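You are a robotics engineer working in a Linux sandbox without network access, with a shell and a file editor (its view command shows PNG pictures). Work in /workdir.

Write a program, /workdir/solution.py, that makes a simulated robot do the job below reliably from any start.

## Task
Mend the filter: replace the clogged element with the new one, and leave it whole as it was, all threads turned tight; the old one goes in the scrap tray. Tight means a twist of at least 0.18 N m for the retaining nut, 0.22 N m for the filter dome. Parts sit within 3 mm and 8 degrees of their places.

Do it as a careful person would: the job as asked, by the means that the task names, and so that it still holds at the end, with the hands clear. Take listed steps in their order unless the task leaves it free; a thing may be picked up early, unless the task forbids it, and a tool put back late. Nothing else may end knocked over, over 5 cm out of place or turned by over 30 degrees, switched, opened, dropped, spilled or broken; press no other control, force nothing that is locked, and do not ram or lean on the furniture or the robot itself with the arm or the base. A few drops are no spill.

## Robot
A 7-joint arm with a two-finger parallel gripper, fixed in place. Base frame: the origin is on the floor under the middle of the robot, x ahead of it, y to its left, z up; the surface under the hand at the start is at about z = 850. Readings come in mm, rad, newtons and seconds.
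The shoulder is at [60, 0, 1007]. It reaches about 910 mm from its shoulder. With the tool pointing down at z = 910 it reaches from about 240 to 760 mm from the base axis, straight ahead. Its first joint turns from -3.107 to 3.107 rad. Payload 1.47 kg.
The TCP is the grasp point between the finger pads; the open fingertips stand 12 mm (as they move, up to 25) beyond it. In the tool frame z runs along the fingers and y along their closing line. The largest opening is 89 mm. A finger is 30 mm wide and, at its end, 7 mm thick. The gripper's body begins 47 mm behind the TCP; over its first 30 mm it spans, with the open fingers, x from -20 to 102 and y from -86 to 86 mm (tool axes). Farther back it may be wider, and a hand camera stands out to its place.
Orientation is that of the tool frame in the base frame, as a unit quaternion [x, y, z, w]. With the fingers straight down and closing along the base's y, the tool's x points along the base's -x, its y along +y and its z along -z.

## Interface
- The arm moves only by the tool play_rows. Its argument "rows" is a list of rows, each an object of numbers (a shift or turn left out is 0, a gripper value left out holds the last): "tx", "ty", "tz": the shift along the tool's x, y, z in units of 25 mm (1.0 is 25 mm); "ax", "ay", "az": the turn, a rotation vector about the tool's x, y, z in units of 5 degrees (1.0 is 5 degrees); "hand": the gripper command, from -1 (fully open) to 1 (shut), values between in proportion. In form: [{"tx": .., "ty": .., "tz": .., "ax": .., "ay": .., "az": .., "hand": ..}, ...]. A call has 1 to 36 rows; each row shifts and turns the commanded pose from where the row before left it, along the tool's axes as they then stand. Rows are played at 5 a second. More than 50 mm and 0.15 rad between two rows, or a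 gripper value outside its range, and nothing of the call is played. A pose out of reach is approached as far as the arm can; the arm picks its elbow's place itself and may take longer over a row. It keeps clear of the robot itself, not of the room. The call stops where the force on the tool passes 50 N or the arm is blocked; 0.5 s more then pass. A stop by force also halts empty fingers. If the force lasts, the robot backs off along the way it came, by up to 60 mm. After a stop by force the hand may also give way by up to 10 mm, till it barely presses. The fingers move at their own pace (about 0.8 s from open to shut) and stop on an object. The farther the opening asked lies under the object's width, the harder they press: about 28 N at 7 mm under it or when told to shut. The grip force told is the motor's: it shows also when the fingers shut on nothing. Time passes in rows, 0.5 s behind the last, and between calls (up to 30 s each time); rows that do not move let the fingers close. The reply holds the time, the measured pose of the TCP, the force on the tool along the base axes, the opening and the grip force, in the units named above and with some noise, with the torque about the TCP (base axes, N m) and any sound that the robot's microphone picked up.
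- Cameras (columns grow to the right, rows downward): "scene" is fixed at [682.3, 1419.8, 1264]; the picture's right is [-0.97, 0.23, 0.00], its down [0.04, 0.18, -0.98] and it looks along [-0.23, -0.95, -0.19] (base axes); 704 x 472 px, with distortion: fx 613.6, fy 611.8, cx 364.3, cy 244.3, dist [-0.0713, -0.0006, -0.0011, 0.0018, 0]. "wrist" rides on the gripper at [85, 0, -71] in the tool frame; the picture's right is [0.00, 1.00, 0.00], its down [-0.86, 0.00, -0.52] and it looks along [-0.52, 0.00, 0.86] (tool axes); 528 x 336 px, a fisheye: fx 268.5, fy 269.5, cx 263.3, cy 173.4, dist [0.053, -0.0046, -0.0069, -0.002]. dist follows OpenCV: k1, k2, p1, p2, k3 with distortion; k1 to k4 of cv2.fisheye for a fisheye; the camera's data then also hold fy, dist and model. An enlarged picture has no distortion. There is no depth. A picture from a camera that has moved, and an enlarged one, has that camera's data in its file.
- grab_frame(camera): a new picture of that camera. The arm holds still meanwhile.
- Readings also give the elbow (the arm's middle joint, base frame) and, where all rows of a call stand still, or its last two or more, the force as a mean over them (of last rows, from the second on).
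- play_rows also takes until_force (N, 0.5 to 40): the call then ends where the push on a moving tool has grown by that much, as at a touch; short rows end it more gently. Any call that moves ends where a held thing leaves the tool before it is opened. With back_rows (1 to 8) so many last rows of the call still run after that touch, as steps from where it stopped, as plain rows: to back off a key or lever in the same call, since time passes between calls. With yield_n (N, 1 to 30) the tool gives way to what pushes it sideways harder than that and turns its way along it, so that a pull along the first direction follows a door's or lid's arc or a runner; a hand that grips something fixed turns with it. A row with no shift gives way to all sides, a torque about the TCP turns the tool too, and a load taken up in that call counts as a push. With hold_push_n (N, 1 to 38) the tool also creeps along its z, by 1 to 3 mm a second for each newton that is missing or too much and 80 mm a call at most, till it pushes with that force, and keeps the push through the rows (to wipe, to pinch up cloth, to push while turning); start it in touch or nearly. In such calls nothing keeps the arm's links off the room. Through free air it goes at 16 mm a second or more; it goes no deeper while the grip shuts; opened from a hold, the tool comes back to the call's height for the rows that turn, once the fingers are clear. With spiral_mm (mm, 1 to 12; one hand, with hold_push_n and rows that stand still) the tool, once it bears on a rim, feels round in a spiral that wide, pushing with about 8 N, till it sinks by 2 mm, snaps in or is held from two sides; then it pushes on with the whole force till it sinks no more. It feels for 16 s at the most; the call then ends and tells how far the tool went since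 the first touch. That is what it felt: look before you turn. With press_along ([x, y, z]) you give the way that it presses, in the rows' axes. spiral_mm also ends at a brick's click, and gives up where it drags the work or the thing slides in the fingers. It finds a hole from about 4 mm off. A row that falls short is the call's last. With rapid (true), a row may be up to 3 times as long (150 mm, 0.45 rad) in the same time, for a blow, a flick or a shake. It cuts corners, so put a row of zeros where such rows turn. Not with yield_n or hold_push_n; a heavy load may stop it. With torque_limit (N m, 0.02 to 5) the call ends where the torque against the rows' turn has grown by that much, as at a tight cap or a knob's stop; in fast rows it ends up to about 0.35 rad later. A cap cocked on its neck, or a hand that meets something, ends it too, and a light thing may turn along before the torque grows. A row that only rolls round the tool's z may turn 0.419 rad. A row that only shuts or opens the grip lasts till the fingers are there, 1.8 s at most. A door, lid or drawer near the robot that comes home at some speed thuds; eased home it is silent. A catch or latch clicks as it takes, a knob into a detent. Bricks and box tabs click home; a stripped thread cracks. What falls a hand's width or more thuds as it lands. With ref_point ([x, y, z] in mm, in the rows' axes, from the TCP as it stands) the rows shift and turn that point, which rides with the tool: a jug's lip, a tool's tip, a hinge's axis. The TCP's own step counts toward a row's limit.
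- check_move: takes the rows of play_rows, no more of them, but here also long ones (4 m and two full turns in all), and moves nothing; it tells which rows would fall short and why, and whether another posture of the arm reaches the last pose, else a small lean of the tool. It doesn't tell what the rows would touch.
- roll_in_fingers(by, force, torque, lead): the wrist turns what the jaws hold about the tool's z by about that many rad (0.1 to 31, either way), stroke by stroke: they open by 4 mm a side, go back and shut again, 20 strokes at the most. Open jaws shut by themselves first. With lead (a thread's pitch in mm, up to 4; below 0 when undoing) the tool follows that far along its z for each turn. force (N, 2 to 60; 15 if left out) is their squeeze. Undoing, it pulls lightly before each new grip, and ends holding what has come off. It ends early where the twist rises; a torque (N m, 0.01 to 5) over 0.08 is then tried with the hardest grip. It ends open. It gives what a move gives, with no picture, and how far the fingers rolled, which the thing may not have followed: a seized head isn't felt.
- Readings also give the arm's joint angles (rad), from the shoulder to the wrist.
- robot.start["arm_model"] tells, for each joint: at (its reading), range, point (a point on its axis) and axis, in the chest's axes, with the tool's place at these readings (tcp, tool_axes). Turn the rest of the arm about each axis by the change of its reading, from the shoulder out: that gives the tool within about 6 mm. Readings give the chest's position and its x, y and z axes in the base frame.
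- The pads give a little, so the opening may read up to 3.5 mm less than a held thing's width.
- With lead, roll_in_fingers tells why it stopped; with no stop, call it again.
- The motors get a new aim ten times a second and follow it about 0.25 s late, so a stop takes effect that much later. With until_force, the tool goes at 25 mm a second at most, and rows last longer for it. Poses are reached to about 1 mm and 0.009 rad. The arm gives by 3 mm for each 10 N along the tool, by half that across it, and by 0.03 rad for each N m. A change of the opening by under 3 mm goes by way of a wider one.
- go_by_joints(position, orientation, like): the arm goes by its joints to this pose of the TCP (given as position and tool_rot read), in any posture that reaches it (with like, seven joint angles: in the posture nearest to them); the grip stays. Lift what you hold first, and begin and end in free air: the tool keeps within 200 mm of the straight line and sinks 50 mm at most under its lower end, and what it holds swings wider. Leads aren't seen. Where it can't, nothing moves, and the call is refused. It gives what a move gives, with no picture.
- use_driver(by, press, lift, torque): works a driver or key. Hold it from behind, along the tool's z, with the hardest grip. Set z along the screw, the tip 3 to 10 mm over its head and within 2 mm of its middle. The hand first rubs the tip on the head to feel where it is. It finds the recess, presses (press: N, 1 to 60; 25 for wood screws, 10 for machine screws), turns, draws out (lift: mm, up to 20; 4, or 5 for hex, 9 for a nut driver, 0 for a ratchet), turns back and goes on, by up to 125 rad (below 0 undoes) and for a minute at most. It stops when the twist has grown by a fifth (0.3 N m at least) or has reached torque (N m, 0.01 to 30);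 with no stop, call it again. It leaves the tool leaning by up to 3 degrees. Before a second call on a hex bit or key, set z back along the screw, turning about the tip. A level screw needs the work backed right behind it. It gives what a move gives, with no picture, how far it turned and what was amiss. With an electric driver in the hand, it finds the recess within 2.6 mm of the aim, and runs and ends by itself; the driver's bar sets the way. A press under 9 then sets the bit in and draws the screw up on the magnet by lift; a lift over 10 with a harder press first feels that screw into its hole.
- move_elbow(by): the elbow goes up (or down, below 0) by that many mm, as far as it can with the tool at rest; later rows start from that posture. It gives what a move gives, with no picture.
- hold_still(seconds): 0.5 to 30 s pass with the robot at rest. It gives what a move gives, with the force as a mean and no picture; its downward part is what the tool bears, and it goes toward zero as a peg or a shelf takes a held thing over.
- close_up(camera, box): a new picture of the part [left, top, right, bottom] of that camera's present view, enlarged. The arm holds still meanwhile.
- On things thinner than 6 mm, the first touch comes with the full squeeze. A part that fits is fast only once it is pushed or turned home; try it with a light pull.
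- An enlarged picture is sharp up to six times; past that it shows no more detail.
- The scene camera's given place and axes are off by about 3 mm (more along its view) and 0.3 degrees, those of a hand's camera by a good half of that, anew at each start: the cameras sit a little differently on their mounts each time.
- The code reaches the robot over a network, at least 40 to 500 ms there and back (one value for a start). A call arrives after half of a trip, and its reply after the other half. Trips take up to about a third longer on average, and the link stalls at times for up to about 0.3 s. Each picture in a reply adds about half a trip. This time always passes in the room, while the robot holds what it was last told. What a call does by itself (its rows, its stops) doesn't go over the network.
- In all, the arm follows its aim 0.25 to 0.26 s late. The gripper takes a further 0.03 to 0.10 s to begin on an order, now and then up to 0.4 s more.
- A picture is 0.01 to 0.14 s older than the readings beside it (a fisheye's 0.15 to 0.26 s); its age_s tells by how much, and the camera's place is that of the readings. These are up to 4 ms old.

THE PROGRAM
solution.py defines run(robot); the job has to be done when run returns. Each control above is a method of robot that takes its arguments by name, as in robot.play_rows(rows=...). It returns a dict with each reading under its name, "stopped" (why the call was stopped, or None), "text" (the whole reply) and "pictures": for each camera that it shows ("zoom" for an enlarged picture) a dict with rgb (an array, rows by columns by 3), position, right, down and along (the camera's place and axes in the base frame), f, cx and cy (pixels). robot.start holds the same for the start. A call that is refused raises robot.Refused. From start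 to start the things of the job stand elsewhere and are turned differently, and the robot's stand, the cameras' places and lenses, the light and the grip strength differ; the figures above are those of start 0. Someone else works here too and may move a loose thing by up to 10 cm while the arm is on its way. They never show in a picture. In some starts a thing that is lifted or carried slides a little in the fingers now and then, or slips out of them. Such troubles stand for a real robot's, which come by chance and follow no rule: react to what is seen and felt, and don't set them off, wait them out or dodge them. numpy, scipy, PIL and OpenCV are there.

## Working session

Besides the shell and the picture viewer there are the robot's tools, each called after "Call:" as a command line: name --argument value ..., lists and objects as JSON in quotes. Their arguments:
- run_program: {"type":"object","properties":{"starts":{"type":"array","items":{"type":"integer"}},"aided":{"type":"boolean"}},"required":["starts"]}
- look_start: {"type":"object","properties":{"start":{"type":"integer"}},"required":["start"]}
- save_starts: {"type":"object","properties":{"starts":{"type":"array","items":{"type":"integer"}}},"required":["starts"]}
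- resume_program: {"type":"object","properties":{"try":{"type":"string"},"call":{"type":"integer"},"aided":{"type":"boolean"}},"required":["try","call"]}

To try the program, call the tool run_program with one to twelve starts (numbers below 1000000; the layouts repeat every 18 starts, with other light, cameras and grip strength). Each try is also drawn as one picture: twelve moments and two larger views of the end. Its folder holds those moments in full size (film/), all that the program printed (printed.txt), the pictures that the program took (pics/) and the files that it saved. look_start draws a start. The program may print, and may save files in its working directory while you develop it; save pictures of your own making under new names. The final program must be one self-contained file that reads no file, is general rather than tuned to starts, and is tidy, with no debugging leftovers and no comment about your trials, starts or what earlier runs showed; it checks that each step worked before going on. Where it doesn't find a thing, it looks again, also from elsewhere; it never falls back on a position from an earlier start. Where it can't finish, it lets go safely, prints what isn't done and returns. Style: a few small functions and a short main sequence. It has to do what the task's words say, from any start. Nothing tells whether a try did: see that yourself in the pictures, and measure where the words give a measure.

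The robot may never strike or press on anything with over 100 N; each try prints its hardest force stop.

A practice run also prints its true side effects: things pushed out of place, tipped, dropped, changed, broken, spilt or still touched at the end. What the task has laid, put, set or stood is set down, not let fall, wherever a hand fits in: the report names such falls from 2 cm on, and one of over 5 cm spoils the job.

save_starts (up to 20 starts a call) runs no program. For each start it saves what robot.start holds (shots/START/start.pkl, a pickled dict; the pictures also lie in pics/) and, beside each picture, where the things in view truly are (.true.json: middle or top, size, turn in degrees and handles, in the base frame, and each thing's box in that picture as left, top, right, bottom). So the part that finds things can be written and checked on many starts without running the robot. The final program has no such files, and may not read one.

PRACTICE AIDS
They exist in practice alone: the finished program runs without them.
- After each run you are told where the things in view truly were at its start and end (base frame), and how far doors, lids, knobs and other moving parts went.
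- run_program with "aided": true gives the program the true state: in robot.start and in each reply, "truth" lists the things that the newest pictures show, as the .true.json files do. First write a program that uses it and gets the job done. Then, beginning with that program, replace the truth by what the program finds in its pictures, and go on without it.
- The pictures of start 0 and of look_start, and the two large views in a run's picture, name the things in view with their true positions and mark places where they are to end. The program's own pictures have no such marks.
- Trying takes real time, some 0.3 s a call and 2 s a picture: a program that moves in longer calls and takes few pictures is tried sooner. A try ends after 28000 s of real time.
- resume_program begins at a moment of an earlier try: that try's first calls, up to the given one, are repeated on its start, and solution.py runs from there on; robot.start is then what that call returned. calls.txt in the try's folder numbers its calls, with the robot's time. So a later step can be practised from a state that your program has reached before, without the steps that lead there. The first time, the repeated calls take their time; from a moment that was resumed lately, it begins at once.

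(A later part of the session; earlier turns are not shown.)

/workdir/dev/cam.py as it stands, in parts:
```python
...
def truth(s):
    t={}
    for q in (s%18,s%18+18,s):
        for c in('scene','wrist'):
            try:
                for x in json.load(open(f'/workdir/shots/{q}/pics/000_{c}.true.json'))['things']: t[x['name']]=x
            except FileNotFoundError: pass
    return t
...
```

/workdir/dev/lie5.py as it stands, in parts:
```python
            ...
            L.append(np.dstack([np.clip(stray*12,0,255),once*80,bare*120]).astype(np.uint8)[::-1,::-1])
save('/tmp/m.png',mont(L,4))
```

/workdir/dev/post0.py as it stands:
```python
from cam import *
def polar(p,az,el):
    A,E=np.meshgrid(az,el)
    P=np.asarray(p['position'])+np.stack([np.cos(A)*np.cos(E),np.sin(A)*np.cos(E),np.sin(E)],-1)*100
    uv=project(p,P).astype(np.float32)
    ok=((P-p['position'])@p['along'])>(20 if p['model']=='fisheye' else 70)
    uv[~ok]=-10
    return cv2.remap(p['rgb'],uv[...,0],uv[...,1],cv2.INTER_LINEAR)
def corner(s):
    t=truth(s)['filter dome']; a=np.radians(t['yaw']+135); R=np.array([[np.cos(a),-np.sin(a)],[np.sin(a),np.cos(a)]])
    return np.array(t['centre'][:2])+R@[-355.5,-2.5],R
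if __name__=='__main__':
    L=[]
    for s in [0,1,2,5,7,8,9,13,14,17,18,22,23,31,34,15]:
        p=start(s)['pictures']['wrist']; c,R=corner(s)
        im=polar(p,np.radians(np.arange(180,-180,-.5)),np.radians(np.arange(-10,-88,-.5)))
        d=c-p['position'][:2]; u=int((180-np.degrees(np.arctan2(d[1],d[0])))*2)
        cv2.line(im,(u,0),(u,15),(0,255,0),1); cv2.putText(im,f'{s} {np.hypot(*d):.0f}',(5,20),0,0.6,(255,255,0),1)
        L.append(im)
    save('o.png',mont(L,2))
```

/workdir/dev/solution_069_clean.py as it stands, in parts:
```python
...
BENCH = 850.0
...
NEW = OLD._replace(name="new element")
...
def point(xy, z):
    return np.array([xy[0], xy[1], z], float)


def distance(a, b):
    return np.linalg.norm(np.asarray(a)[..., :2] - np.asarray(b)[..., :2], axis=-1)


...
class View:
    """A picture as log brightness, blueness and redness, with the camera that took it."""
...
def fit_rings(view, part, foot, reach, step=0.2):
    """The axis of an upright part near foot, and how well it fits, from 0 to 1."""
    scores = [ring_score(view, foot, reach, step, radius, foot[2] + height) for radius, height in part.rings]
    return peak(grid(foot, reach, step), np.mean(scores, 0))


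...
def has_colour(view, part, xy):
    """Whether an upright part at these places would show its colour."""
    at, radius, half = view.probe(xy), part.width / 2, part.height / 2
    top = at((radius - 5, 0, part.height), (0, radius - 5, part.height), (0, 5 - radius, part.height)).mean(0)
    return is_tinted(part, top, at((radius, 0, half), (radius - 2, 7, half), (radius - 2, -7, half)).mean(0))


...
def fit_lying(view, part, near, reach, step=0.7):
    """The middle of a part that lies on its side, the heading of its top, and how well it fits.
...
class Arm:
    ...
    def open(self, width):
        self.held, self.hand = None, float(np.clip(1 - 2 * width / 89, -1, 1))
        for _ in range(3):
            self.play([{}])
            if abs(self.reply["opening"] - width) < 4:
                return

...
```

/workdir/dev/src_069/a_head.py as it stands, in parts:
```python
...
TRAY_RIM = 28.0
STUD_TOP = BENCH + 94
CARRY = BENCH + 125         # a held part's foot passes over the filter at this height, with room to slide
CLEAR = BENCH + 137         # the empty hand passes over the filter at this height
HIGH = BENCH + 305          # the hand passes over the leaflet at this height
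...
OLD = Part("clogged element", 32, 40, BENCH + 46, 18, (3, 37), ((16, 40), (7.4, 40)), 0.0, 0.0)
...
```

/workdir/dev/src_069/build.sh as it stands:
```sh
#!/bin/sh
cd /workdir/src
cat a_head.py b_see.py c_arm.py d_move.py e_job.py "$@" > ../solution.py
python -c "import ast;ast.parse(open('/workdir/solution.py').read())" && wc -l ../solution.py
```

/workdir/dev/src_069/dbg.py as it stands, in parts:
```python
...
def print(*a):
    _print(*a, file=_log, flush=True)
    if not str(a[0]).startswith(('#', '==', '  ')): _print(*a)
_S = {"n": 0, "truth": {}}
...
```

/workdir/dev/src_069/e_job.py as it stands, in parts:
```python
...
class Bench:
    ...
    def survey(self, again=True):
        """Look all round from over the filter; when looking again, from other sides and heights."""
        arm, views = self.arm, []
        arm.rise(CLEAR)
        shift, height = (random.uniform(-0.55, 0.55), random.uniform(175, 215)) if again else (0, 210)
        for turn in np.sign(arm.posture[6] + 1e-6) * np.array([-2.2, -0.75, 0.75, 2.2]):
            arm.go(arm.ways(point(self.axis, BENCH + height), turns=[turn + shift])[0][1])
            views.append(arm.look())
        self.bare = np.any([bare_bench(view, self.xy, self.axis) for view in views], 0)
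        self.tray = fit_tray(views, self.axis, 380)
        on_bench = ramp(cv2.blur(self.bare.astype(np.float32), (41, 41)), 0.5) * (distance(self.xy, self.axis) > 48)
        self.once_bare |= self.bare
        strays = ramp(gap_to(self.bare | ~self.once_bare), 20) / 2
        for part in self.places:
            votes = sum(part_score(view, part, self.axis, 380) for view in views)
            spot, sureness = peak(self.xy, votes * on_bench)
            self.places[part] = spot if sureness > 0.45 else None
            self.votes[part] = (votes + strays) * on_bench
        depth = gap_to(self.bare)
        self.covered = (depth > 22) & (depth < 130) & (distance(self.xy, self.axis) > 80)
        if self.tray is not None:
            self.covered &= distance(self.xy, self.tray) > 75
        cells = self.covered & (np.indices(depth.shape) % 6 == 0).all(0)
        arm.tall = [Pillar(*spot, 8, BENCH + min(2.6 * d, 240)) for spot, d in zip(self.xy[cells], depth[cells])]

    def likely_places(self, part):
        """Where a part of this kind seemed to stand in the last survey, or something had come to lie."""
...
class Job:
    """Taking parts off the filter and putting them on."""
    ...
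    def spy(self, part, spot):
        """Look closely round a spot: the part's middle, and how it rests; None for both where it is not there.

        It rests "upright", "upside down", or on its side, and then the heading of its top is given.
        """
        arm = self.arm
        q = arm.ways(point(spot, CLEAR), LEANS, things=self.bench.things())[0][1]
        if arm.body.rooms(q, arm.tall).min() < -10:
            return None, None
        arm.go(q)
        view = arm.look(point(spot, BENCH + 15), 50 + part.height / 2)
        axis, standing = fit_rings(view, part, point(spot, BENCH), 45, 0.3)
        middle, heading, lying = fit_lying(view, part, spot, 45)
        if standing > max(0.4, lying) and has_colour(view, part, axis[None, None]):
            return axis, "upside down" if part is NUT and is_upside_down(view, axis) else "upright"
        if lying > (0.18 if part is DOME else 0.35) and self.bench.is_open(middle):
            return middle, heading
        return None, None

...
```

Call:
run_program --starts '[2424,2425,2426,2427,2428,2429,71003,183456,290017,404040,655361,912345]'

```text
start 2424: the program ran to its end; ended at 679 s after 330 calls; force stops 0; side effects: none; picture: runs/070_start2424/film.png
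truly, at the start (base frame, mm): new element middle [545.0, 394.0, 870.0], turned 75.0 degrees; retaining nut middle [530.0, 290.0, 943.0], turned -135.0 degrees; filter dome middle [530.0, 290.0, 922.0], turned -135.0 degrees; clogged element middle [530.0, 290.0, 916.0], turned -135.0 degrees; vac scrap top [449.0, 180.0, 854.0], turned -135.0 degrees
truly, at the end (base frame, mm): new element middle [531.0, 290.0, 916.0], turned 71.0 degrees; retaining nut middle [530.0, 290.0, 943.0], turned -53.0 degrees; filter dome middle [530.0, 290.0, 922.0], turned 103.0 degrees; clogged element middle [450.0, 182.0, 874.0], turned -119.0 degrees; vac scrap top [449.0, 180.0, 854.0], turned -135.0 degrees; scrap tray middle [449.0, 180.0, 864.0], turned -135.0 degrees; leaflet middle [703.0, 97.0, 983.0], turned -121.0 degrees
The filter is mended.

start 2425: the program ran to its end; ended at 593 s after 305 calls; force stops 0; side effects: none; picture: runs/070_start2425/film.png
truly, at the start (base frame, mm): new element middle [423.0, 425.0, 870.0], turned 171.0 degrees; retaining nut middle [389.0, 290.0, 943.0], turned -135.0 degrees; filter dome middle [389.0, 290.0, 922.0], turned -135.0 degrees; clogged element middle [389.0, 290.0, 916.0], turned -135.0 degrees; vac scrap top [264.0, 348.0, 854.0], turned -46.0 degrees; leaflet middle [512.0, 141.0, 983.0], turned -135.0 degrees; scrap tray middle [264.0, 348.0, 864.0], turned -46.0 degrees
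truly, at the end (base frame, mm): new element middle [389.0, 290.0, 916.0], turned 163.0 degrees; retaining nut middle [389.0, 290.0, 943.0], turned 66.0 degrees; filter dome middle [389.0, 290.0, 922.0], turned 159.0 degrees; clogged element middle [265.0, 351.0, 874.0], turned -120.0 degrees; vac scrap top [264.0, 348.0, 854.0], turned -46.0 degrees; leaflet middle [512.0, 141.0, 983.0], turned -135.0 degrees; scrap tray middle [264.0, 348.0, 864.0], turned -46.0 degrees
The filter is mended.

start 2426: the program ran to its end; ended at 719 s after 327 calls; force stops 0; side effects: none; picture: runs/070_start2426/film.png
truly, at the start (base frame, mm): new element middle [476.0, 56.0, 870.0], turned -77.0 degrees; retaining nut middle [523.0, 283.0, 943.0], turned -45.0 degrees; filter dome middle [523.0, 283.0, 922.0], turned -45.0 degrees; clogged element middle [523.0, 283.0, 916.0], turned -45.0 degrees; vac scrap top [633.0, 202.0, 854.0], turned -45.0 degrees
truly, at the end (base frame, mm): new element middle [523.0, 283.0, 916.0], turned -99.0 degrees; retaining nut middle [523.0, 283.0, 943.0], turned -123.0 degrees; filter dome middle [523.0, 283.0, 922.0], turned -140.0 degrees; clogged element middle [633.0, 203.0, 874.0], turned -8.0 degrees; vac scrap top [633.0, 202.0, 854.0], turned -45.0 degrees; scrap tray middle [633.0, 202.0, 864.0], turned -45.0 degrees; leaflet middle [684.0, 477.0, 983.0], turned -40.0 degrees
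The filter is mended.

start 2427: the program ran to its end; ended at 578 s after 314 calls; force stops 0; side effects: none; picture: runs/070_start2427/film.png
truly, at the start (base frame, mm): new element middle [455.0, 461.0, 870.0], turned 79.0 degrees; retaining nut middle [566.0, 325.0, 943.0], turned -135.0 degrees; filter dome middle [566.0, 325.0, 922.0], turned -135.0 degrees; clogged element middle [566.0, 325.0, 916.0], turned -135.0 degrees; vac scrap top [484.0, 216.0, 854.0], turned -135.0 degrees; scrap tray middle [484.0, 216.0, 864.0], turned -135.0 degrees
truly, at the end (base frame, mm): new element middle [566.0, 326.0, 916.0], turned 40.0 degrees; retaining nut middle [566.0, 325.0, 943.0], turned 12.0 degrees; filter dome middle [566.0, 325.0, 922.0], turned 80.0 degrees; clogged element middle [485.0, 219.0, 874.0], turned -118.0 degrees; vac scrap top [484.0, 216.0, 854.0], turned -135.0 degrees; leaflet middle [712.0, 163.0, 983.0], turned -133.0 degrees; scrap tray middle [484.0, 216.0, 864.0], turned -135.0 degrees
The filter is mended.

start 2428: the program ran to its end; ended at 630 s after 322 calls; force stops 0; side effects: none; picture: runs/070_start2428/film.png
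truly, at the start (base frame, mm): new element middle [446.0, 615.0, 870.0], turned -124.0 degrees; retaining nut middle [460.0, 431.0, 943.0], turned -135.0 degrees; filter dome middle [460.0, 431.0, 922.0], turned -135.0 degrees; clogged element middle [460.0, 431.0, 916.0], turned -135.0 degrees; vac scrap top [331.0, 487.0, 854.0], turned 79.0 degrees
truly, at the end (base frame, mm): new element middle [459.0, 432.0, 916.0], turned -134.0 degrees; retaining nut middle [460.0, 431.0, 943.0], turned 124.0 degrees; filter dome middle [460.0, 431.0, 922.0], turned 166.0 degrees; clogged element middle [331.0, 487.0, 874.0], turned -166.0 degrees; vac scrap top [331.0, 487.0, 854.0], turned 79.0 degrees; leaflet middle [652.0, 329.0, 983.0], turned -148.0 degrees; scrap tray middle [331.0, 487.0, 864.0], turned 79.0 degrees
Trying again: the filter dome slipped out.
The filter is mended.

start 2429: the program ran to its end; ended at 670 s after 306 calls; force stops 0; side effects: none; picture: runs/070_start2429/film.png
truly, at the start (base frame, mm): new element middle [474.0, 535.0, 870.0], turned 88.0 degrees; retaining nut middle [530.0, 290.0, 943.0], turned -135.0 degrees; filter dome middle [530.0, 290.0, 922.0], turned -135.0 degrees; clogged element middle [530.0, 290.0, 916.0], turned -135.0 degrees; vac scrap top [414.0, 327.0, 854.0], turned 136.0 degrees; scrap tray middle [414.0, 327.0, 864.0], turned 136.0 degrees; leaflet middle [633.0, 117.0, 983.0], turned -116.0 degrees
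truly, at the end (base frame, mm): new element middle [530.0, 290.0, 916.0], turned 67.0 degrees; retaining nut middle [530.0, 290.0, 943.0], turned 102.0 degrees; filter dome middle [530.0, 290.0, 922.0], turned 130.0 degrees; clogged element middle [415.0, 329.0, 874.0], turned -101.0 degrees; vac scrap top [414.0, 327.0, 854.0], turned 136.0 degrees; leaflet middle [633.0, 117.0, 983.0], turned -116.0 degrees; scrap tray middle [414.0, 327.0, 864.0], turned 136.0 degrees
The filter is mended.

start 71003: the program ran to its end; ended at 758 s after 364 calls; force stops 0; side effects: none; picture: runs/070_start71003/film.png
truly, at the start (base frame, mm): new element middle [417.0, 391.0, 870.0], turned -18.0 degrees; retaining nut middle [389.0, 290.0, 943.0], turned -135.0 degrees; filter dome middle [389.0, 290.0, 922.0], turned -135.0 degrees; clogged element middle [389.0, 290.0, 916.0], turned -135.0 degrees; vac scrap top [308.0, 180.0, 854.0], turned -135.0 degrees; scrap tray middle [308.0, 180.0, 864.0], turned -135.0 degrees; leaflet middle [558.0, 90.0, 983.0], turned -148.0 degrees
truly, at the end (base frame, mm): new element middle [389.0, 290.0, 916.0], turned -43.0 degrees; retaining nut middle [389.0, 290.0, 943.0], turned -151.0 degrees; filter dome middle [389.0, 290.0, 922.0], turned -28.0 degrees; clogged element middle [309.0, 182.0, 874.0], turned -140.0 degrees; vac scrap top [308.0, 180.0, 854.0], turned -135.0 degrees; scrap tray middle [308.0, 180.0, 864.0], turned -135.0 degrees; leaflet middle [558.0, 90.0, 983.0], turned -148.0 degrees
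Trying again: the retaining nut slipped out.
The filter is mended.

start 183456: the program ran to its end; ended at 587 s after 301 calls; force stops 0; side effects: none; picture: runs/070_start183456/film.png
truly, at the start (base frame, mm): new element middle [459.0, 417.0, 870.0], turned 35.0 degrees; retaining nut middle [495.0, 325.0, 943.0], turned -135.0 degrees; filter dome middle [495.0, 325.0, 922.0], turned -135.0 degrees; clogged element middle [495.0, 325.0, 916.0], turned -135.0 degrees; vac scrap top [414.0, 216.0, 854.0], turned -135.0 degrees; scrap tray middle [414.0, 216.0, 864.0], turned -135.0 degrees; leaflet middle [622.0, 150.0, 983.0], turned -143.0 degrees
truly, at the end (base frame, mm): new element middle [495.0, 325.0, 916.0], turned 26.0 degrees; retaining nut middle [495.0, 325.0, 943.0], turned 151.0 degrees; filter dome middle [495.0, 325.0, 922.0], turned 83.0 degrees; clogged element middle [415.0, 218.0, 874.0], turned -163.0 degrees; vac scrap top [414.0, 216.0, 854.0], turned -135.0 degrees; leaflet middle [622.0, 150.0, 983.0], turned -143.0 degrees; scrap tray middle [414.0, 216.0, 864.0], turned -135.0 degrees
The filter is mended.

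start 290017: the program ran to its end; ended at 657 s after 343 calls; force stops 0; side effects: none; picture: runs/070_start290017/film.png
truly, at the start (base frame, mm): new element middle [513.0, 539.0, 870.0], turned 96.0 degrees; retaining nut middle [495.0, 325.0, 943.0], turned -135.0 degrees; filter dome middle [495.0, 325.0, 922.0], turned -135.0 degrees; clogged element middle [495.0, 325.0, 916.0], turned -135.0 degrees; vac scrap top [414.0, 216.0, 854.0], turned -135.0 degrees; leaflet middle [642.0, 141.0, 983.0], turned -122.0 degrees; scrap tray middle [414.0, 216.0, 864.0], turned -135.0 degrees
truly, at the end (base frame, mm): new element middle [495.0, 325.0, 916.0], turned 83.0 degrees; retaining nut middle [495.0, 325.0, 943.0], turned 16.0 degrees; filter dome middle [495.0, 325.0, 922.0], turned -72.0 degrees; clogged element middle [413.0, 217.0, 874.0], turned -141.0 degrees; vac scrap top [414.0, 216.0, 854.0], turned -135.0 degrees; scrap tray middle [414.0, 216.0, 864.0], turned -135.0 degrees; leaflet middle [642.0, 141.0, 983.0], turned -122.0 degrees
The filter is mended.

start 404040: the program ran to its end; ended at 721 s after 332 calls; force stops 0; side effects: none; picture: runs/070_start404040/film.png
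truly, at the start (base frame, mm): new element middle [545.0, 394.0, 870.0], turned 75.0 degrees; retaining nut middle [530.0, 290.0, 943.0], turned -135.0 degrees; filter dome middle [530.0, 290.0, 922.0], turned -135.0 degrees; clogged element middle [530.0, 290.0, 916.0], turned -135.0 degrees; vac scrap top [449.0, 180.0, 854.0], turned -135.0 degrees; scrap tray middle [449.0, 180.0, 864.0], turned -135.0 degrees; leaflet middle [703.0, 97.0, 983.0], turned -121.0 degrees
truly, at the end (base frame, mm): new element middle [531.0, 290.0, 916.0], turned 68.0 degrees; retaining nut middle [530.0, 290.0, 943.0], turned 37.0 degrees; filter dome middle [530.0, 290.0, 922.0], turned 100.0 degrees; clogged element middle [451.0, 182.0, 874.0], turned -119.0 degrees; vac scrap top [449.0, 180.0, 854.0], turned -135.0 degrees; scrap tray middle [449.0, 180.0, 864.0], turned -135.0 degrees; leaflet middle [703.0, 97.0, 983.0], turned -121.0 degrees
The filter is mended.

start 655361: the program ran to its end; ended at 802 s after 371 calls; force stops 0; side effects: vac element on the floor; picture: runs/070_start655361/film.png
truly, at the start (base frame, mm): new element middle [474.0, 535.0, 870.0], turned 88.0 degrees; retaining nut middle [530.0, 290.0, 943.0], turned -135.0 degrees; filter dome middle [530.0, 290.0, 922.0], turned -135.0 degrees; clogged element middle [530.0, 290.0, 916.0], turned -135.0 degrees; vac scrap top [414.0, 327.0, 854.0], turned 136.0 degrees; scrap tray middle [414.0, 327.0, 864.0], turned 136.0 degrees; leaflet middle [633.0, 117.0, 983.0], turned -116.0 degrees
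truly, at the end (base frame, mm): retaining nut middle [453.0, 198.0, 857.0], turned -29.0 degrees; filter dome middle [610.0, 418.0, 888.0], turned 59.0 degrees; clogged element middle [414.0, 328.0, 874.0], turned -102.0 degrees; vac scrap top [414.0, 327.0, 854.0], turned 136.0 degrees; scrap tray middle [414.0, 327.0, 864.0], turned 136.0 degrees; leaflet middle [633.0, 100.0, 983.0], turned -119.0 degrees
Trying again: the new element slipped out.
Trying again: the fingers missed the new element.
Trying again: something is in the way of the toppled new element.
Trying again: something is in the way of the toppled new element.
Trying again: something is in the way of the toppled new element.
Trying again: something is in the way of the toppled new element.
Trying again: something is in the way of the toppled new element.
Stopped: the new element does not go on. Not done: fit the new element; screw the nut on; screw the dome on.

start 912345: the program ran to its end; ended at 584 s after 308 calls; force stops 0; side effects: none; picture: runs/070_start912345/film.png
truly, at the start (base frame, mm): new element middle [455.0, 461.0, 870.0], turned 79.0 degrees; retaining nut middle [566.0, 325.0, 943.0], turned -135.0 degrees; filter dome middle [566.0, 325.0, 922.0], turned -135.0 degrees; clogged element middle [566.0, 325.0, 916.0], turned -135.0 degrees; vac scrap top [484.0, 216.0, 854.0], turned -135.0 degrees; scrap tray middle [484.0, 216.0, 864.0], turned -135.0 degrees; leaflet middle [712.0, 163.0, 983.0], turned -133.0 degrees
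truly, at the end (base frame, mm): new element middle [566.0, 326.0, 916.0], turned 40.0 degrees; retaining nut middle [566.0, 325.0, 943.0], turned 12.0 degrees; filter dome middle [566.0, 325.0, 922.0], turned 57.0 degrees; clogged element middle [486.0, 219.0, 874.0], turned -116.0 degrees; vac scrap top [484.0, 216.0, 854.0], turned -135.0 degrees; leaflet middle [712.0, 163.0, 983.0], turned -133.0 degrees; scrap tray middle [484.0, 216.0, 864.0], turned -135.0 degrees
The filter is mended.
```

View /workdir/runs/070_start655361/film.png

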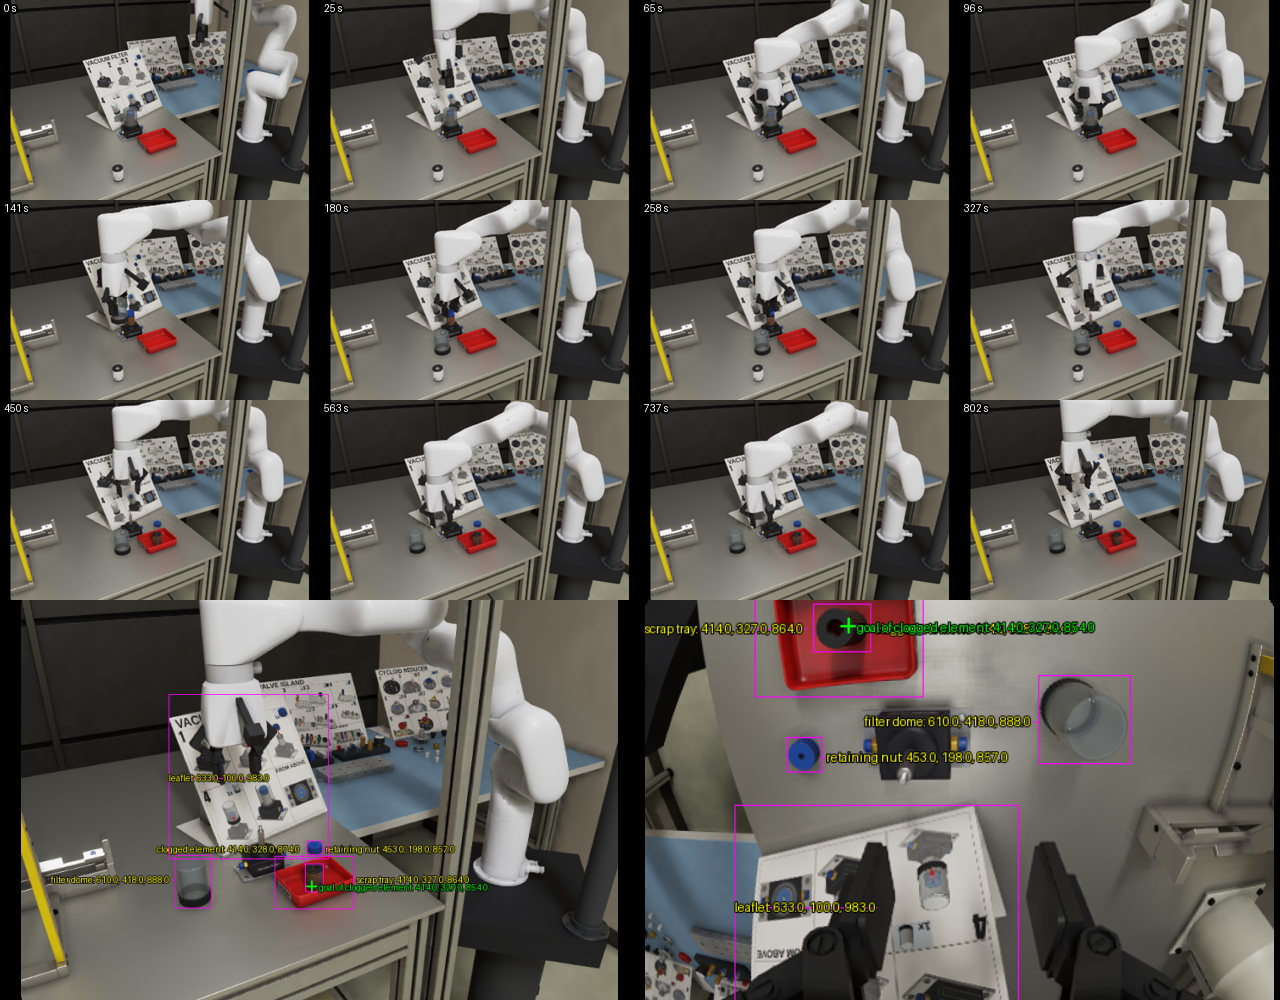

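```bash
cd /workdir/runs; awk '{printf "%s%s ", $1, substr($4,1,2)} END{print ""}' 070_start655361/calls.txt | sed 's/[0-9]*pl /./g; s/[0-9]*go /j/g'; ls 070_start655361/pics | grep png | tr '\n' ' '; sed -n '168,200p' 070_start655361/calls.txt | tr '\n' ';'
```

```text
.j3gr j5cl 6gr j8cl .j11cl j13cl j15cl j17cl j19cl j21cl j23cl j25gr j27gr j29gr j31gr .j................................j67gr .......j......................................................j131gr .......j...jj145gr ......152gr .j155cl ..158cl ......j166gr j168gr j170gr j172gr .j175cl .j178cl .j181cl .j184cl ..187cl .j190cl .192cl .j195gr j197gr j199gr j201gr .j204cl .j207cl .j210cl .j213cl .j216cl .j219cl j221cl j223cl j225cl .j....j233gr j235gr j237gr j239gr .j242cl .j245cl .j248cl .j251cl j.....j259gr j261gr j263gr j265gr .j268cl .j271cl .j274cl .jj278cl .j281cl j.....j289gr j291gr j293gr j295gr .j298cl .j301cl .j304cl j......j313gr j315gr j317gr j319gr .j322cl .j325cl .j328cl .j331cl .j334cl j.......j344gr j346gr j348gr j350gr .j353cl .j356cl .j359cl .j362cl j........
000_scene.png 000_wrist.png 004_wrist.png 006_zoom.png 008_wrist.png 010_zoom.png 014_zoom.png 017_zoom.png 019_zoom.png 022_zoom.png 024_zoom.png 027_zoom.png 029_zoom.png 032_wrist.png 034_wrist.png 037_wrist.png 039_wrist.png 087_wrist.png 163_wrist.png 179_wrist.png 187_wrist.png 190_zoom.png 193_zoom.png 202_wrist.png 204_wrist.png 206_wrist.png 209_wrist.png 212_zoom.png 215_zoom.png 219_zoom.png 222_zoom.png 225_zoom.png 229_zoom.png 231_zoom.png 234_wrist.png 236_wrist.png 238_wrist.png 241_wrist.png 244_zoom.png 247_zoom.png 250_zoom.png 254_zoom.png 257_zoom.png 260_zoom.png 262_zoom.png 264_zoom.png 266_zoom.png 275_wrist.png 277_wrist.png 279_wrist.png 281_wrist.png 285_zoom.png 288_zoom.png 291_zoom.png 294_zoom.png 303_wrist.png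 305_wrist.png 307_wrist.png 309_wrist.png 312_zoom.png 316_zoom.png 319_zoom.png 323_zoom.png 326_zoom.png 335_wrist.png 337_wrist.png 339_wrist.png 341_wrist.png 344_zoom.png 347_zoom.png 351_zoom.png 360_wrist.png 362_wrist.png 364_wrist.png 366_wrist.png 370_zoom.png 373_zoom.png 376_zoom.png 379_zoom.png 382_zoom.png 393_wrist.png 395_wrist.png 397_wrist.png 399_wrist.png 402_zoom.png 405_zoom.png 409_zoom.png 412_zoom.png 168 380.7 s grab_frame;169 383.7 s go_by_joints;170 384.0 s grab_frame;171 387.0 s go_by_joints;172 387.3 s grab_frame;173 395.6 s play_rows;174 398.7 s go_by_joints;175 399.0 s close_up;176 401.3 s play_rows;177 404.4 s go_by_joints;178 404.8 s close_up;179 406.8 s play_rows;180 410.1 s go_by_joints;181 410.4 s close_up;182 412.3 s play_rows;183 415.8 s go_by_joints;184 416.1 s close_up;185 422.4 s play_rows;186 423.7 s play_rows;187 424.1 s close_up;188 426.6 s play_rows;189 428.6 s go_by_joints;190 428.9 s close_up;191 434.9 s play_rows;192 435.2 s close_up;193 437.7 s play_rows;194 440.2 s go_by_joints;195 440.6 s grab_frame;196 443.5 s go_by_joints;197 443.8 s grab_frame;198 446.9 s go_by_joints;199 447.2 s grab_frame;200 450.2 s go_by_joints;
```

```bash
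cd /workdir/runs/070_start655361/pics; python - <<'EOF'
import cv2, numpy as np
def im(n,w=400,h=255):
    a=cv2.imread(n+'.png'); s=min(w/a.shape[1],h/a.shape[0]); a=cv2.resize(a,None,fx=s,fy=s,interpolation=cv2.INTER_AREA)
    o=np.zeros((h,w,3),np.uint8); o[:a.shape[0],:a.shape[1]]=a[:h,:w]; cv2.putText(o,n[:3],(3,16),0,0.55,(0,255,255),2); return o
r1=np.hstack([im(n+'_wrist',330,210) for n in '202 204 206 209'.split()])
r2=np.hstack([im(n+'_zoom',220,220) for n in '212 215 219 222 225 229'.split()])
r3=np.hstack([im(n+'_zoom',220,220) for n in '260 262 264 266 294 326'.split()])
cv2.imwrite('/tmp/m.png',np.vstack([r1,r2,r3]))
EOF
sed -n '156,167p' ../calls.txt | tr '\n' ';'
```

```text
156 359.5 s play_rows;157 360.8 s play_rows;158 361.2 s close_up;159 364.6 s play_rows;160 365.9 s play_rows;161 367.1 s play_rows;162 368.6 s play_rows;163 371.8 s play_rows;164 373.5 s play_rows;165 377.0 s go_by_joints;166 377.3 s grab_frame;167 380.3 s go_by_joints;
```

View /tmp/m.png

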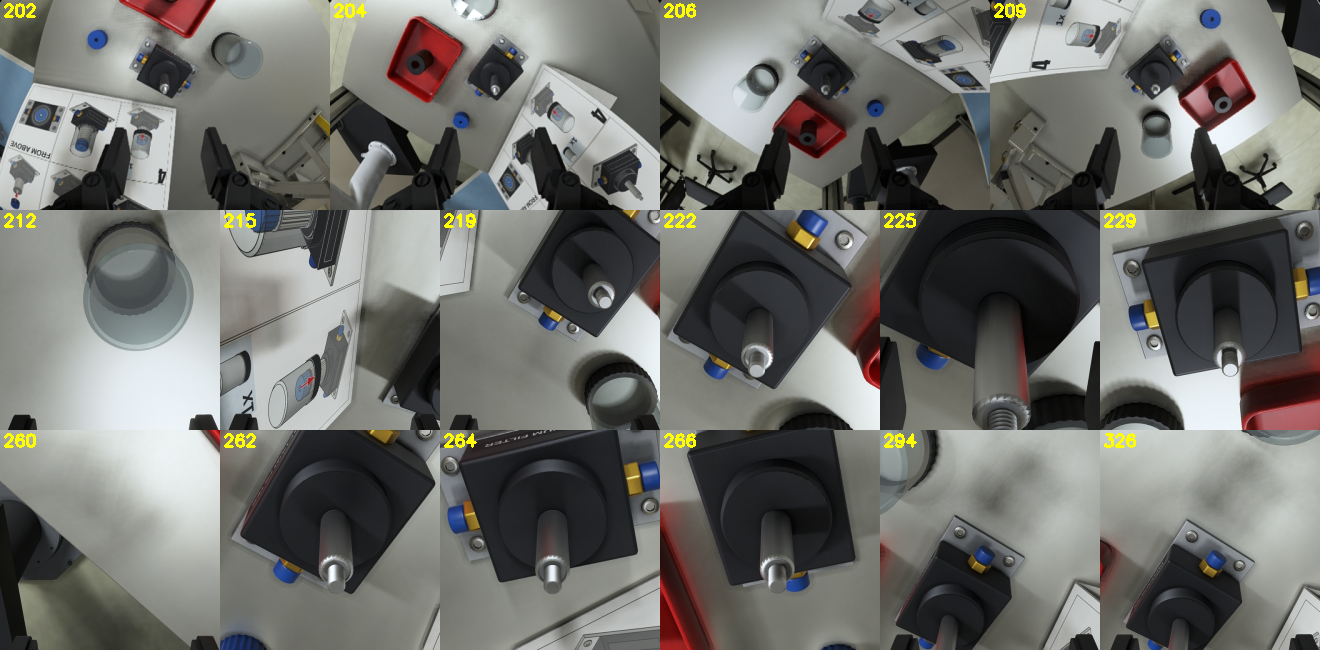

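```bash
cd /workdir/dev; cat lib.py | head -40; cat ../runs/070_start655361/pics/219_zoom.json
```

```text
import warnings; warnings.simplefilter('ignore')
from cam import start,truth,loadpic,mont,save
from post0 import corner
import time,glob
for _f in ('a_head','b_see','c_arm'): exec(open(f'/workdir/src/{_f}.py').read())
{"position": [543.0, 245.9, 1074.2], "right": [-0.9783, 0.2069, 0.0002], "down": [0.1777, 0.8393, 0.5137], "along": [0.106, 0.5026, -0.8579], "f": 777.9, "cx": 268.1, "cy": 401.9, "age_s": 0.179}
```

```bash
cd /workdir/dev; cat > t70.py <<'EOF'
from lib import *
import json
np.set_printoptions(precision=2,suppress=True,linewidth=200)
axis=np.array([530,290.])
for f in sorted(glob.glob('/workdir/runs/070_start655361/pics/*_zoom.json')):
    n=int(f.split('/')[-1][:3])
    if n<210: continue
    p=json.load(open(f)); p['rgb']=cv2.imread(f[:-4]+'png')[...,::-1].copy()
    v=View(p); h,w=p['rgb'].shape[:2]
    ray=np.array([(w/2-p['cx'])/p['f'],(h/2-p['cy'])/p['f'],1])@v.axes
    spot=(v.eye+ray*(BENCH+15-v.eye[2])/ray[2])[:2]
    a,s=fit_rings(v,NEW,point(spot,BENCH),45,.3); m,hd,l=fit_lying(v,NEW,spot,45)
    print(n,spot.round(),'stand %.2f'%s,a.round(),'d %.0f'%distance(a,axis),has_colour(v,NEW,a[None,None]).item(),'| lie %.2f'%l,m.round(),'d %.0f'%distance(m,axis))
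EOF
PYTHONPATH=$PYTHONPATH:. python t70.py
```

```text
212 [520. 437.] stand 0.25 [532. 398.] d 108 True | lie 0.21 [527. 392.] d 102
215 [598. 219.] stand 0.20 [589. 257.] d 67 True | lie 0.12 [634. 252.] d 111
219 [561. 324.] stand 0.45 [526. 306.] d 16 True | lie 0.17 [528. 366.] d 76
222 [528. 305.] stand 0.42 [536. 312.] d 23 True | lie 0.15 [560. 305.] d 34
225 [538. 315.] stand 0.27 [517. 339.] d 51 True | lie 0.16 [526. 308.] d 19
229 [529. 305.] stand 0.28 [517. 307.] d 22 True | lie 0.19 [565. 307.] d 39
231 [516. 311.] stand 0.24 [523. 279.] d 13 False | lie 0.12 [514. 340.] d 52
244 [515. 472.] stand 0.24 [510. 428.] d 139 True | lie 0.08 [499. 435.] d 148
247 [522. 172.] stand 0.34 [559. 127.] d 165 True | lie 0.13 [559. 130.] d 162
250 [472. 440.] stand 0.25 [503. 414.] d 127 True | lie 0.15 [510. 405.] d 116
254 [505. 115.] stand 0.21 [542.  91.] d 200 True | lie 0.09 [549. 127.] d 164
257 [383. 142.] stand 0.17 [370. 115.] d 237 True | lie 0.06 [374. 119.] d 231
260 [295. 239.] stand 0.18 [256. 229.] d 280 True | lie 0.18 [260. 230.] d 277
262 [523. 267.] stand 0.31 [526. 265.] d 25 True | lie 0.17 [538. 276.] d 16
264 [543. 270.] stand 0.28 [545. 269.] d 26 True | lie 0.17 [534. 270.] d 21
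266 [509. 280.] stand 0.27 [509. 276.] d 25 True | lie 0.16 [521. 272.] d 20
285 [511. 438.] stand 0.21 [514. 407.] d 118 True | lie 0.14 [501. 405.] d 119
288 [605. 252.] stand 0.31 [637. 225.] d 125 True | lie 0.24 [645. 223.] d 133
291 [702. 275.] stand 0.14 [660. 256.] d 134 True | lie 0.08 [660. 277.] d 130
294 [568. 329.] stand 0.33 [561. 326.] d 47 True | lie 0.39 [550. 327.] d 43
312 [632. 452.] stand 0.25 [628. 434.] d 174 True | lie 0.15 [623. 431.] d 168
316 [615. 243.] stand 0.23 [634. 199.] d 138 True | lie 0.17 [623. 219.] d 117
319 [647. 413.] stand 0.22 [616. 414.] d 151 True | lie 0.13 [606. 383.] d 120
323 [418. 271.] stand 0.25 [414. 294.] d 116 True | lie 0.10 [412. 316.] d 120
326 [560. 334.] stand 0.32 [560. 326.] d 47 True | lie 0.39 [549. 328.] d 43
344 [631. 455.] stand 0.24 [629. 433.] d 174 True | lie 0.15 [622. 431.] d 168
347 [625. 241.] stand 0.21 [580. 283.] d 50 True | lie 0.10 [610. 278.] d 81
351 [564. 333.] stand 0.33 [564. 321.] d 46 True | lie 0.40 [567. 310.] d 42
370 [639. 463.] stand 0.23 [621. 442.] d 177 True | lie 0.17 [612. 423.] d 156
373 [645. 400.] stand 0.25 [619. 426.] d 162 True | lie 0.14 [611. 416.] d 150
376 [619. 243.] stand 0.21 [620. 237.] d 104 True | lie 0.16 [610. 208.] d 115
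379 [451. 179.] stand 0.27 [454. 207.] d 112 False | lie 0.01 [429. 183.] d 147
382 [568. 326.] stand 0.32 [561. 325.] d 47 True | lie 0.40 [551. 328.] d 43
402 [641. 463.] stand 0.27 [631. 433.] d 175 True | lie 0.15 [612. 425.] d 158
405 [647. 405.] stand 0.24 [618. 426.] d 162 True | lie 0.13 [608. 384.] d 122
409 [619. 244.] stand 0.22 [620. 237.] d 104 True | lie 0.16 [611. 209.] d 115
412 [558. 337.] stand 0.32 [560. 327.] d 47 True | lie 0.36 [550. 328.] d 43
```

```bash
cd /workdir/src; cat > /tmp/e.py <<'EOF'
import sys; sys.path.insert(0,'/workdir/src'); from ed import *
sub('a_head.py', '''STUD_TOP = BENCH + 94
''', '''STUD_TOP = BENCH + 94
BLOCK = 48.0                # the filter's block and its fittings leave no room for a part this near to its axis
''')
sub('e_job.py', '(distance(self.xy, self.axis) > 48)', '(distance(self.xy, self.axis) > BLOCK)')
sub('e_job.py', '''        if standing > max(0.4, lying)''', '''        standing, lying = (distance([axis, middle], self.bench.axis) > BLOCK) * [standing, lying]
        if standing > max(0.4, lying)''')
EOF
python /tmp/e.py; awk 'length>120' [a-e]_*.py
cat > x_lost.py <<'EOF'


_install = Job.install
def _inst(self, part):
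    for p in [part] + [OLD] * (part is NEW):
        real = self.bench.places.get(p)
        for _ in range(2):
            self.bench.places[p] = None
            self.arm.open(p.width + 24)
            self.bench.survey()
            for spot in self.bench.likely_places(p):
                true = _S["truth"][p.name][0]
                if distance(spot, true) < 30: continue
                try: at, rest = self.spy(p, spot)
                except Failed as e: print("spy failed", e); continue
                if at is not None and distance(at, true) > 15:
                    print("FALSE", p.name, at, rest, "call", _S["n"], "from axis %.0f" % distance(at, self.bench.axis))
        if p is OLD: self.bench.places.pop(OLD)
        else: self.bench.places[p] = real
    _install(self, part)
Job.install = _inst
EOF
./build.sh dbg.py x_lost.py
```

```text
1253 ../solution.py
```

Call:
run_program --starts '[655361,2412,2415,2420,2421,2426]' --aided true

```text
start 655361: the program ran to its end; ended at 1006 s after 477 calls; force stops 0; side effects: none; picture: runs/071_start655361/film.png
truly, at the start (base frame, mm): new element middle [474.0, 535.0, 870.0], turned 88.0 degrees; retaining nut middle [530.0, 290.0, 943.0], turned -135.0 degrees; filter dome middle [530.0, 290.0, 922.0], turned -135.0 degrees; clogged element middle [530.0, 290.0, 916.0], turned -135.0 degrees; vac scrap top [414.0, 327.0, 854.0], turned 136.0 degrees; scrap tray middle [414.0, 327.0, 864.0], turned 136.0 degrees; leaflet middle [633.0, 117.0, 983.0], turned -116.0 degrees
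truly, at the end (base frame, mm): new element middle [530.0, 290.0, 916.0], turned -22.0 degrees; retaining nut middle [530.0, 290.0, 943.0], turned -1.0 degrees; filter dome middle [530.0, 290.0, 922.0], turned 131.0 degrees; clogged element middle [417.0, 329.0, 874.0], turned -102.0 degrees; vac scrap top [414.0, 327.0, 854.0], turned 136.0 degrees; leaflet middle [633.0, 117.0, 983.0], turned -116.0 degrees; scrap tray middle [414.0, 327.0, 864.0], turned 136.0 degrees
The filter is mended.

start 2412: the program ran to its end; ended at 961 s after 472 calls; force stops 0; side effects: none; picture: runs/071_start2412/film.png
truly, at the start (base frame, mm): new element middle [459.0, 417.0, 870.0], turned 35.0 degrees; retaining nut middle [495.0, 325.0, 943.0], turned -135.0 degrees; filter dome middle [495.0, 325.0, 922.0], turned -135.0 degrees; clogged element middle [495.0, 325.0, 916.0], turned -135.0 degrees; vac scrap top [414.0, 216.0, 854.0], turned -135.0 degrees; scrap tray middle [414.0, 216.0, 864.0], turned -135.0 degrees; leaflet middle [622.0, 150.0, 983.0], turned -143.0 degrees
truly, at the end (base frame, mm): new element middle [495.0, 326.0, 916.0], turned 25.0 degrees; retaining nut middle [495.0, 325.0, 943.0], turned 64.0 degrees; filter dome middle [495.0, 325.0, 922.0], turned 82.0 degrees; clogged element middle [416.0, 218.0, 874.0], turned -163.0 degrees; vac scrap top [414.0, 216.0, 854.0], turned -135.0 degrees; leaflet middle [622.0, 150.0, 983.0], turned -143.0 degrees; scrap tray middle [414.0, 216.0, 864.0], turned -135.0 degrees
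The filter is mended.

start 2415: the program ran to its end; ended at 975 s after 490 calls; force stops 0; side effects: none; picture: runs/071_start2415/film.png
truly, at the start (base frame, mm): new element middle [602.0, 435.0, 870.0], turned 121.0 degrees; retaining nut middle [601.0, 290.0, 943.0], turned -135.0 degrees; filter dome middle [601.0, 290.0, 922.0], turned -135.0 degrees; clogged element middle [601.0, 290.0, 916.0], turned -135.0 degrees; vac scrap top [477.0, 380.0, 854.0], turned 122.0 degrees; scrap tray middle [477.0, 380.0, 864.0], turned 122.0 degrees
truly, at the end (base frame, mm): new element middle [601.0, 291.0, 916.0], turned -1.0 degrees; retaining nut middle [601.0, 290.0, 943.0], turned -13.0 degrees; filter dome middle [601.0, 290.0, 922.0], turned 101.0 degrees; clogged element middle [476.0, 381.0, 874.0], turned -99.0 degrees; vac scrap top [477.0, 380.0, 854.0], turned 122.0 degrees; leaflet middle [741.0, 140.0, 983.0], turned -131.0 degrees; scrap tray middle [477.0, 380.0, 864.0], turned 122.0 degrees
The filter is mended.

start 2420: the program ran to its end; ended at 998 s after 471 calls; force stops 0; side effects: none; picture: runs/071_start2420/film.png
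truly, at the start (base frame, mm): new element middle [383.0, 603.0, 870.0], turned -138.0 degrees; retaining nut middle [460.0, 431.0, 943.0], turned -135.0 degrees; filter dome middle [460.0, 431.0, 922.0], turned -135.0 degrees; clogged element middle [460.0, 431.0, 916.0], turned -135.0 degrees; vac scrap top [342.0, 477.0, 854.0], turned 170.0 degrees; leaflet middle [572.0, 268.0, 983.0], turned -117.0 degrees; scrap tray middle [342.0, 477.0, 864.0], turned 170.0 degrees
truly, at the end (base frame, mm): new element middle [460.0, 431.0, 916.0], turned -132.0 degrees; retaining nut middle [460.0, 431.0, 943.0], turned -170.0 degrees; filter dome middle [460.0, 431.0, 922.0], turned -80.0 degrees; clogged element middle [341.0, 478.0, 874.0], turned -123.0 degrees; vac scrap top [342.0, 477.0, 854.0], turned 170.0 degrees; leaflet middle [572.0, 268.0, 983.0], turned -117.0 degrees; scrap tray middle [342.0, 477.0, 864.0], turned 170.0 degrees
The filter is mended.

start 2421: the program ran to its end; ended at 873 s after 475 calls; force stops 0; side effects: none; picture: runs/071_start2421/film.png
truly, at the start (base frame, mm): new element middle [383.0, 485.0, 870.0], turned 68.0 degrees; retaining nut middle [424.0, 325.0, 943.0], turned -135.0 degrees; filter dome middle [424.0, 325.0, 922.0], turned -135.0 degrees; clogged element middle [424.0, 325.0, 916.0], turned -135.0 degrees; vac scrap top [302.0, 409.0, 854.0], turned 147.0 degrees; scrap tray middle [302.0, 409.0, 864.0], turned 147.0 degrees
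truly, at the end (base frame, mm): new element middle [425.0, 325.0, 916.0], turned 53.0 degrees; retaining nut middle [424.0, 325.0, 943.0], turned -48.0 degrees; filter dome middle [424.0, 325.0, 922.0], turned -44.0 degrees; clogged element middle [301.0, 410.0, 874.0], turned -118.0 degrees; vac scrap top [302.0, 410.0, 854.0], turned 147.0 degrees; leaflet middle [524.0, 161.0, 983.0], turned -155.0 degrees; scrap tray middle [302.0, 410.0, 864.0], turned 147.0 degrees
FALSE retaining nut [403.12 281.11] upside down call 290 from axis 49
FALSE filter dome [498.62 231.71] 3.665191429188092 call 397 from axis 119
The filter is mended.

start 2426: the program ran to its end; ended at 1099 s after 501 calls; force stops 0; side effects: none; picture: runs/071_start2426/film.png
truly, at the start (base frame, mm): new element middle [476.0, 56.0, 870.0], turned -77.0 degrees; retaining nut middle [523.0, 283.0, 943.0], turned -45.0 degrees; filter dome middle [523.0, 283.0, 922.0], turned -45.0 degrees; clogged element middle [523.0, 283.0, 916.0], turned -45.0 degrees; vac scrap top [633.0, 202.0, 854.0], turned -45.0 degrees
truly, at the end (base frame, mm): new element middle [523.0, 283.0, 916.0], turned -53.0 degrees; retaining nut middle [523.0, 283.0, 943.0], turned 26.0 degrees; filter dome middle [523.0, 283.0, 922.0], turned 132.0 degrees; clogged element middle [633.0, 203.0, 874.0], turned -12.0 degrees; vac scrap top [633.0, 202.0, 854.0], turned -45.0 degrees; scrap tray middle [633.0, 202.0, 864.0], turned -45.0 degrees; leaflet middle [684.0, 477.0, 983.0], turned -40.0 degrees
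The filter is mended.
```

```bash
cd /workdir/runs; grep -B6 "^FALSE" 071_start2421/log.txt | grep -v "^#" | cut -c1-160; python - <<'EOF'
import glob,re,collections
res=collections.defaultdict(list)
for f in sorted(glob.glob('/workdir/runs/05[0-4]_*/log.txt')+glob.glob('/workdir/runs/071_*/log.txt')):
    st=ly=None
    for l in open(f):
        if l.startswith('== spy'): st=ly=None
        m=re.match(r'  -> fit_rings .* fit ([\d.]+)',l)
        if m: st=float(m[1])
        m=re.match(r'  -> fit_lying .*np.float\d+\(([\d.e-]+)\)\)',l)
        if m: ly=round(float(m[1]),2)
        m=re.match(r'  -> spy (\w+ \w+) \((.*)\)',l)
        if m and st is not None:
            kind='none' if m[2].startswith('None') else 'up' if 'up' in m[2] else 'lie'
            res[m[1],kind].append((st,ly))
for k,v in sorted(res.items()):
    if k[1]=='none': print(k,len(v),'stand',sorted(x[0] for x in v)[-8:],'lie',sorted(x[1] or 0 for x in v)[-8:])
    else: print(k,len(v),sorted((x[0] if k[1]=='up' else x[1] or 0) for x in v)[:12])
EOF
```

```text
  -> fit_rings retaining nut foot [394.12 287.41 850.  ] d [ 9.  -6.3] fit 0.42
  -> fit_lying retaining nut (array([399.72, 288.11]), np.float64(3.926990816987241), np.float64(0.22527404993337669))
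  colour [ 4.88  0.67 -0.57] [[ True]]
  -> is_upside_down True
  -> spy retaining nut (array([403.12, 281.11]), 'upside down')
FALSE retaining nut [403.12 281.11] upside down call 290 from axis 49
--
== spy filter dome
  -> fit_rings filter dome foot [491.62 249.91 850.  ] d [ 16.5 -45. ] fit 0.15
  -> fit_lying filter dome (array([498.62, 231.71]), np.float64(3.665191429188092), np.float64(0.1934004906344435))
  -> spy filter dome (array([498.62, 231.71]), np.float64(3.665191429188092))
FALSE filter dome [498.62 231.71] 3.665191429188092 call 397 from axis 119
('clogged element', 'lie') 38 [0.39, 0.42, 0.44, 0.45, 0.45, 0.46, 0.46, 0.48, 0.48, 0.48, 0.48, 0.5]
('clogged element', 'none') 189 stand [0.93, 0.93, 0.94, 0.95, 0.95, 0.96, 0.97, 0.97] lie [0.18, 0.18, 0.19, 0.19, 0.22, 0.23, 0.3, 0.34]
('clogged element', 'up') 27 [0.48, 0.52, 0.57, 0.74, 0.77, 0.77, 0.78, 0.78, 0.8, 0.8, 0.8, 0.8]
('filter dome', 'lie') 18 [0.19, 0.19, 0.19, 0.19, 0.2, 0.21, 0.22, 0.23, 0.23, 0.24, 0.27, 0.28]
('filter dome', 'none') 55 stand [0.25, 0.29, 0.31, 0.31, 0.31, 0.32, 0.35, 0.4] lie [0.13, 0.13, 0.14, 0.14, 0.15, 0.16, 0.17, 0.17]
('filter dome', 'up') 22 [0.44, 0.49, 0.51, 0.53, 0.54, 0.55, 0.55, 0.55, 0.56, 0.56, 0.56, 0.56]
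('new element', 'lie') 21 [0.34, 0.39, 0.4, 0.41, 0.42, 0.42, 0.42, 0.43, 0.43, 0.43, 0.44, 0.45]
('new element', 'none') 90 stand [0.35, 0.35, 0.36, 0.36, 0.36, 0.37, 0.38, 0.48] lie [0.21, 0.22, 0.22, 0.22, 0.23, 0.23, 0.24, 0.26]
('new element', 'up') 23 [0.41, 0.7, 0.73, 0.77, 0.77, 0.77, 0.78, 0.79, 0.8, 0.8, 0.8, 0.81]
('retaining nut', 'lie') 16 [0.5, 0.52, 0.53, 0.55, 0.56, 0.57, 0.58, 0.58, 0.59, 0.59, 0.6, 0.6]
('retaining nut', 'none') 37 stand [0.3, 0.3, 0.32, 0.35, 0.37, 0.38, 0.44, 0.77] lie [0.09, 0.09, 0.12, 0.12, 0.15, 0.19, 0.24, 0.35]
('retaining nut', 'up') 38 [0.42, 0.78, 0.81, 0.82, 0.82, 0.83, 0.83, 0.84, 0.84, 0.85, 0.85, 0.86]
```

```bash
cd /workdir/runs; python - <<'EOF'
import glob,re,collections
import numpy as np
fits=collections.defaultdict(list)
for f in sorted(glob.glob('/workdir/runs/0[3-7]*_*/log.txt')):
    st=None; last=''; truth={}
    for l in open(f):
        m=re.match(r'\s+TRUTH (\w+ \w+) (.*)',l)
        if m: truth[m[1]]=m[2]
        if l.startswith('=='): last=l.strip()
        m=re.match(r'  -> fit_rings (\w+ \w+) foot \[.* (\S+?)\s*\] d .* fit ([\d.]+)',l)
        if m:
            st=float(m[3])
            if last.startswith('== pick'): fits[m[1]].append(st)
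        m=re.match(r'  -> spy (\w+ \w+) \((.*)\)',l)
        if m and 'up' in m[2] and st<0.62 and 'dome' not in m[1]: print(f.split('/')[-2],m[1],st,m[2],truth.get(m[1]))
for k,v in fits.items(): print(k,len(v),np.percentile(v,[1,3,5,10,25,50]))
EOF
```

```text
071_start2412 new element 0.41 array([458.13, 415.98]), 'upright' [459.0, 417.0, 870.0] tilt 0
071_start2412 clogged element 0.52 array([417.03, 216.68]), 'upright' [413.0, 218.0, 888.0] tilt 0
071_start2421 clogged element 0.48 array([301.62, 410.41]), 'upright' [300.0, 409.0, 887.0] tilt 0
071_start2421 retaining nut 0.42 array([403.12, 281.11]), 'upside down' [302.0, 262.0, 873.0] tilt 0
071_start2426 clogged element 0.57 array([631.95, 205.29]), 'upright' [633.0, 202.0, 888.0] tilt 1
new element 245 [0.0244 0.0632 0.112  0.22   0.7    0.77  ]
retaining nut 193 [0.2832 0.66   0.68   0.73   0.8    0.85  ]
filter dome 184 [0.4549 0.47   0.4915 0.51   0.54   0.57  ]
clogged element 61 [0.016 0.156 0.24  0.69  0.73  0.78 ]
```

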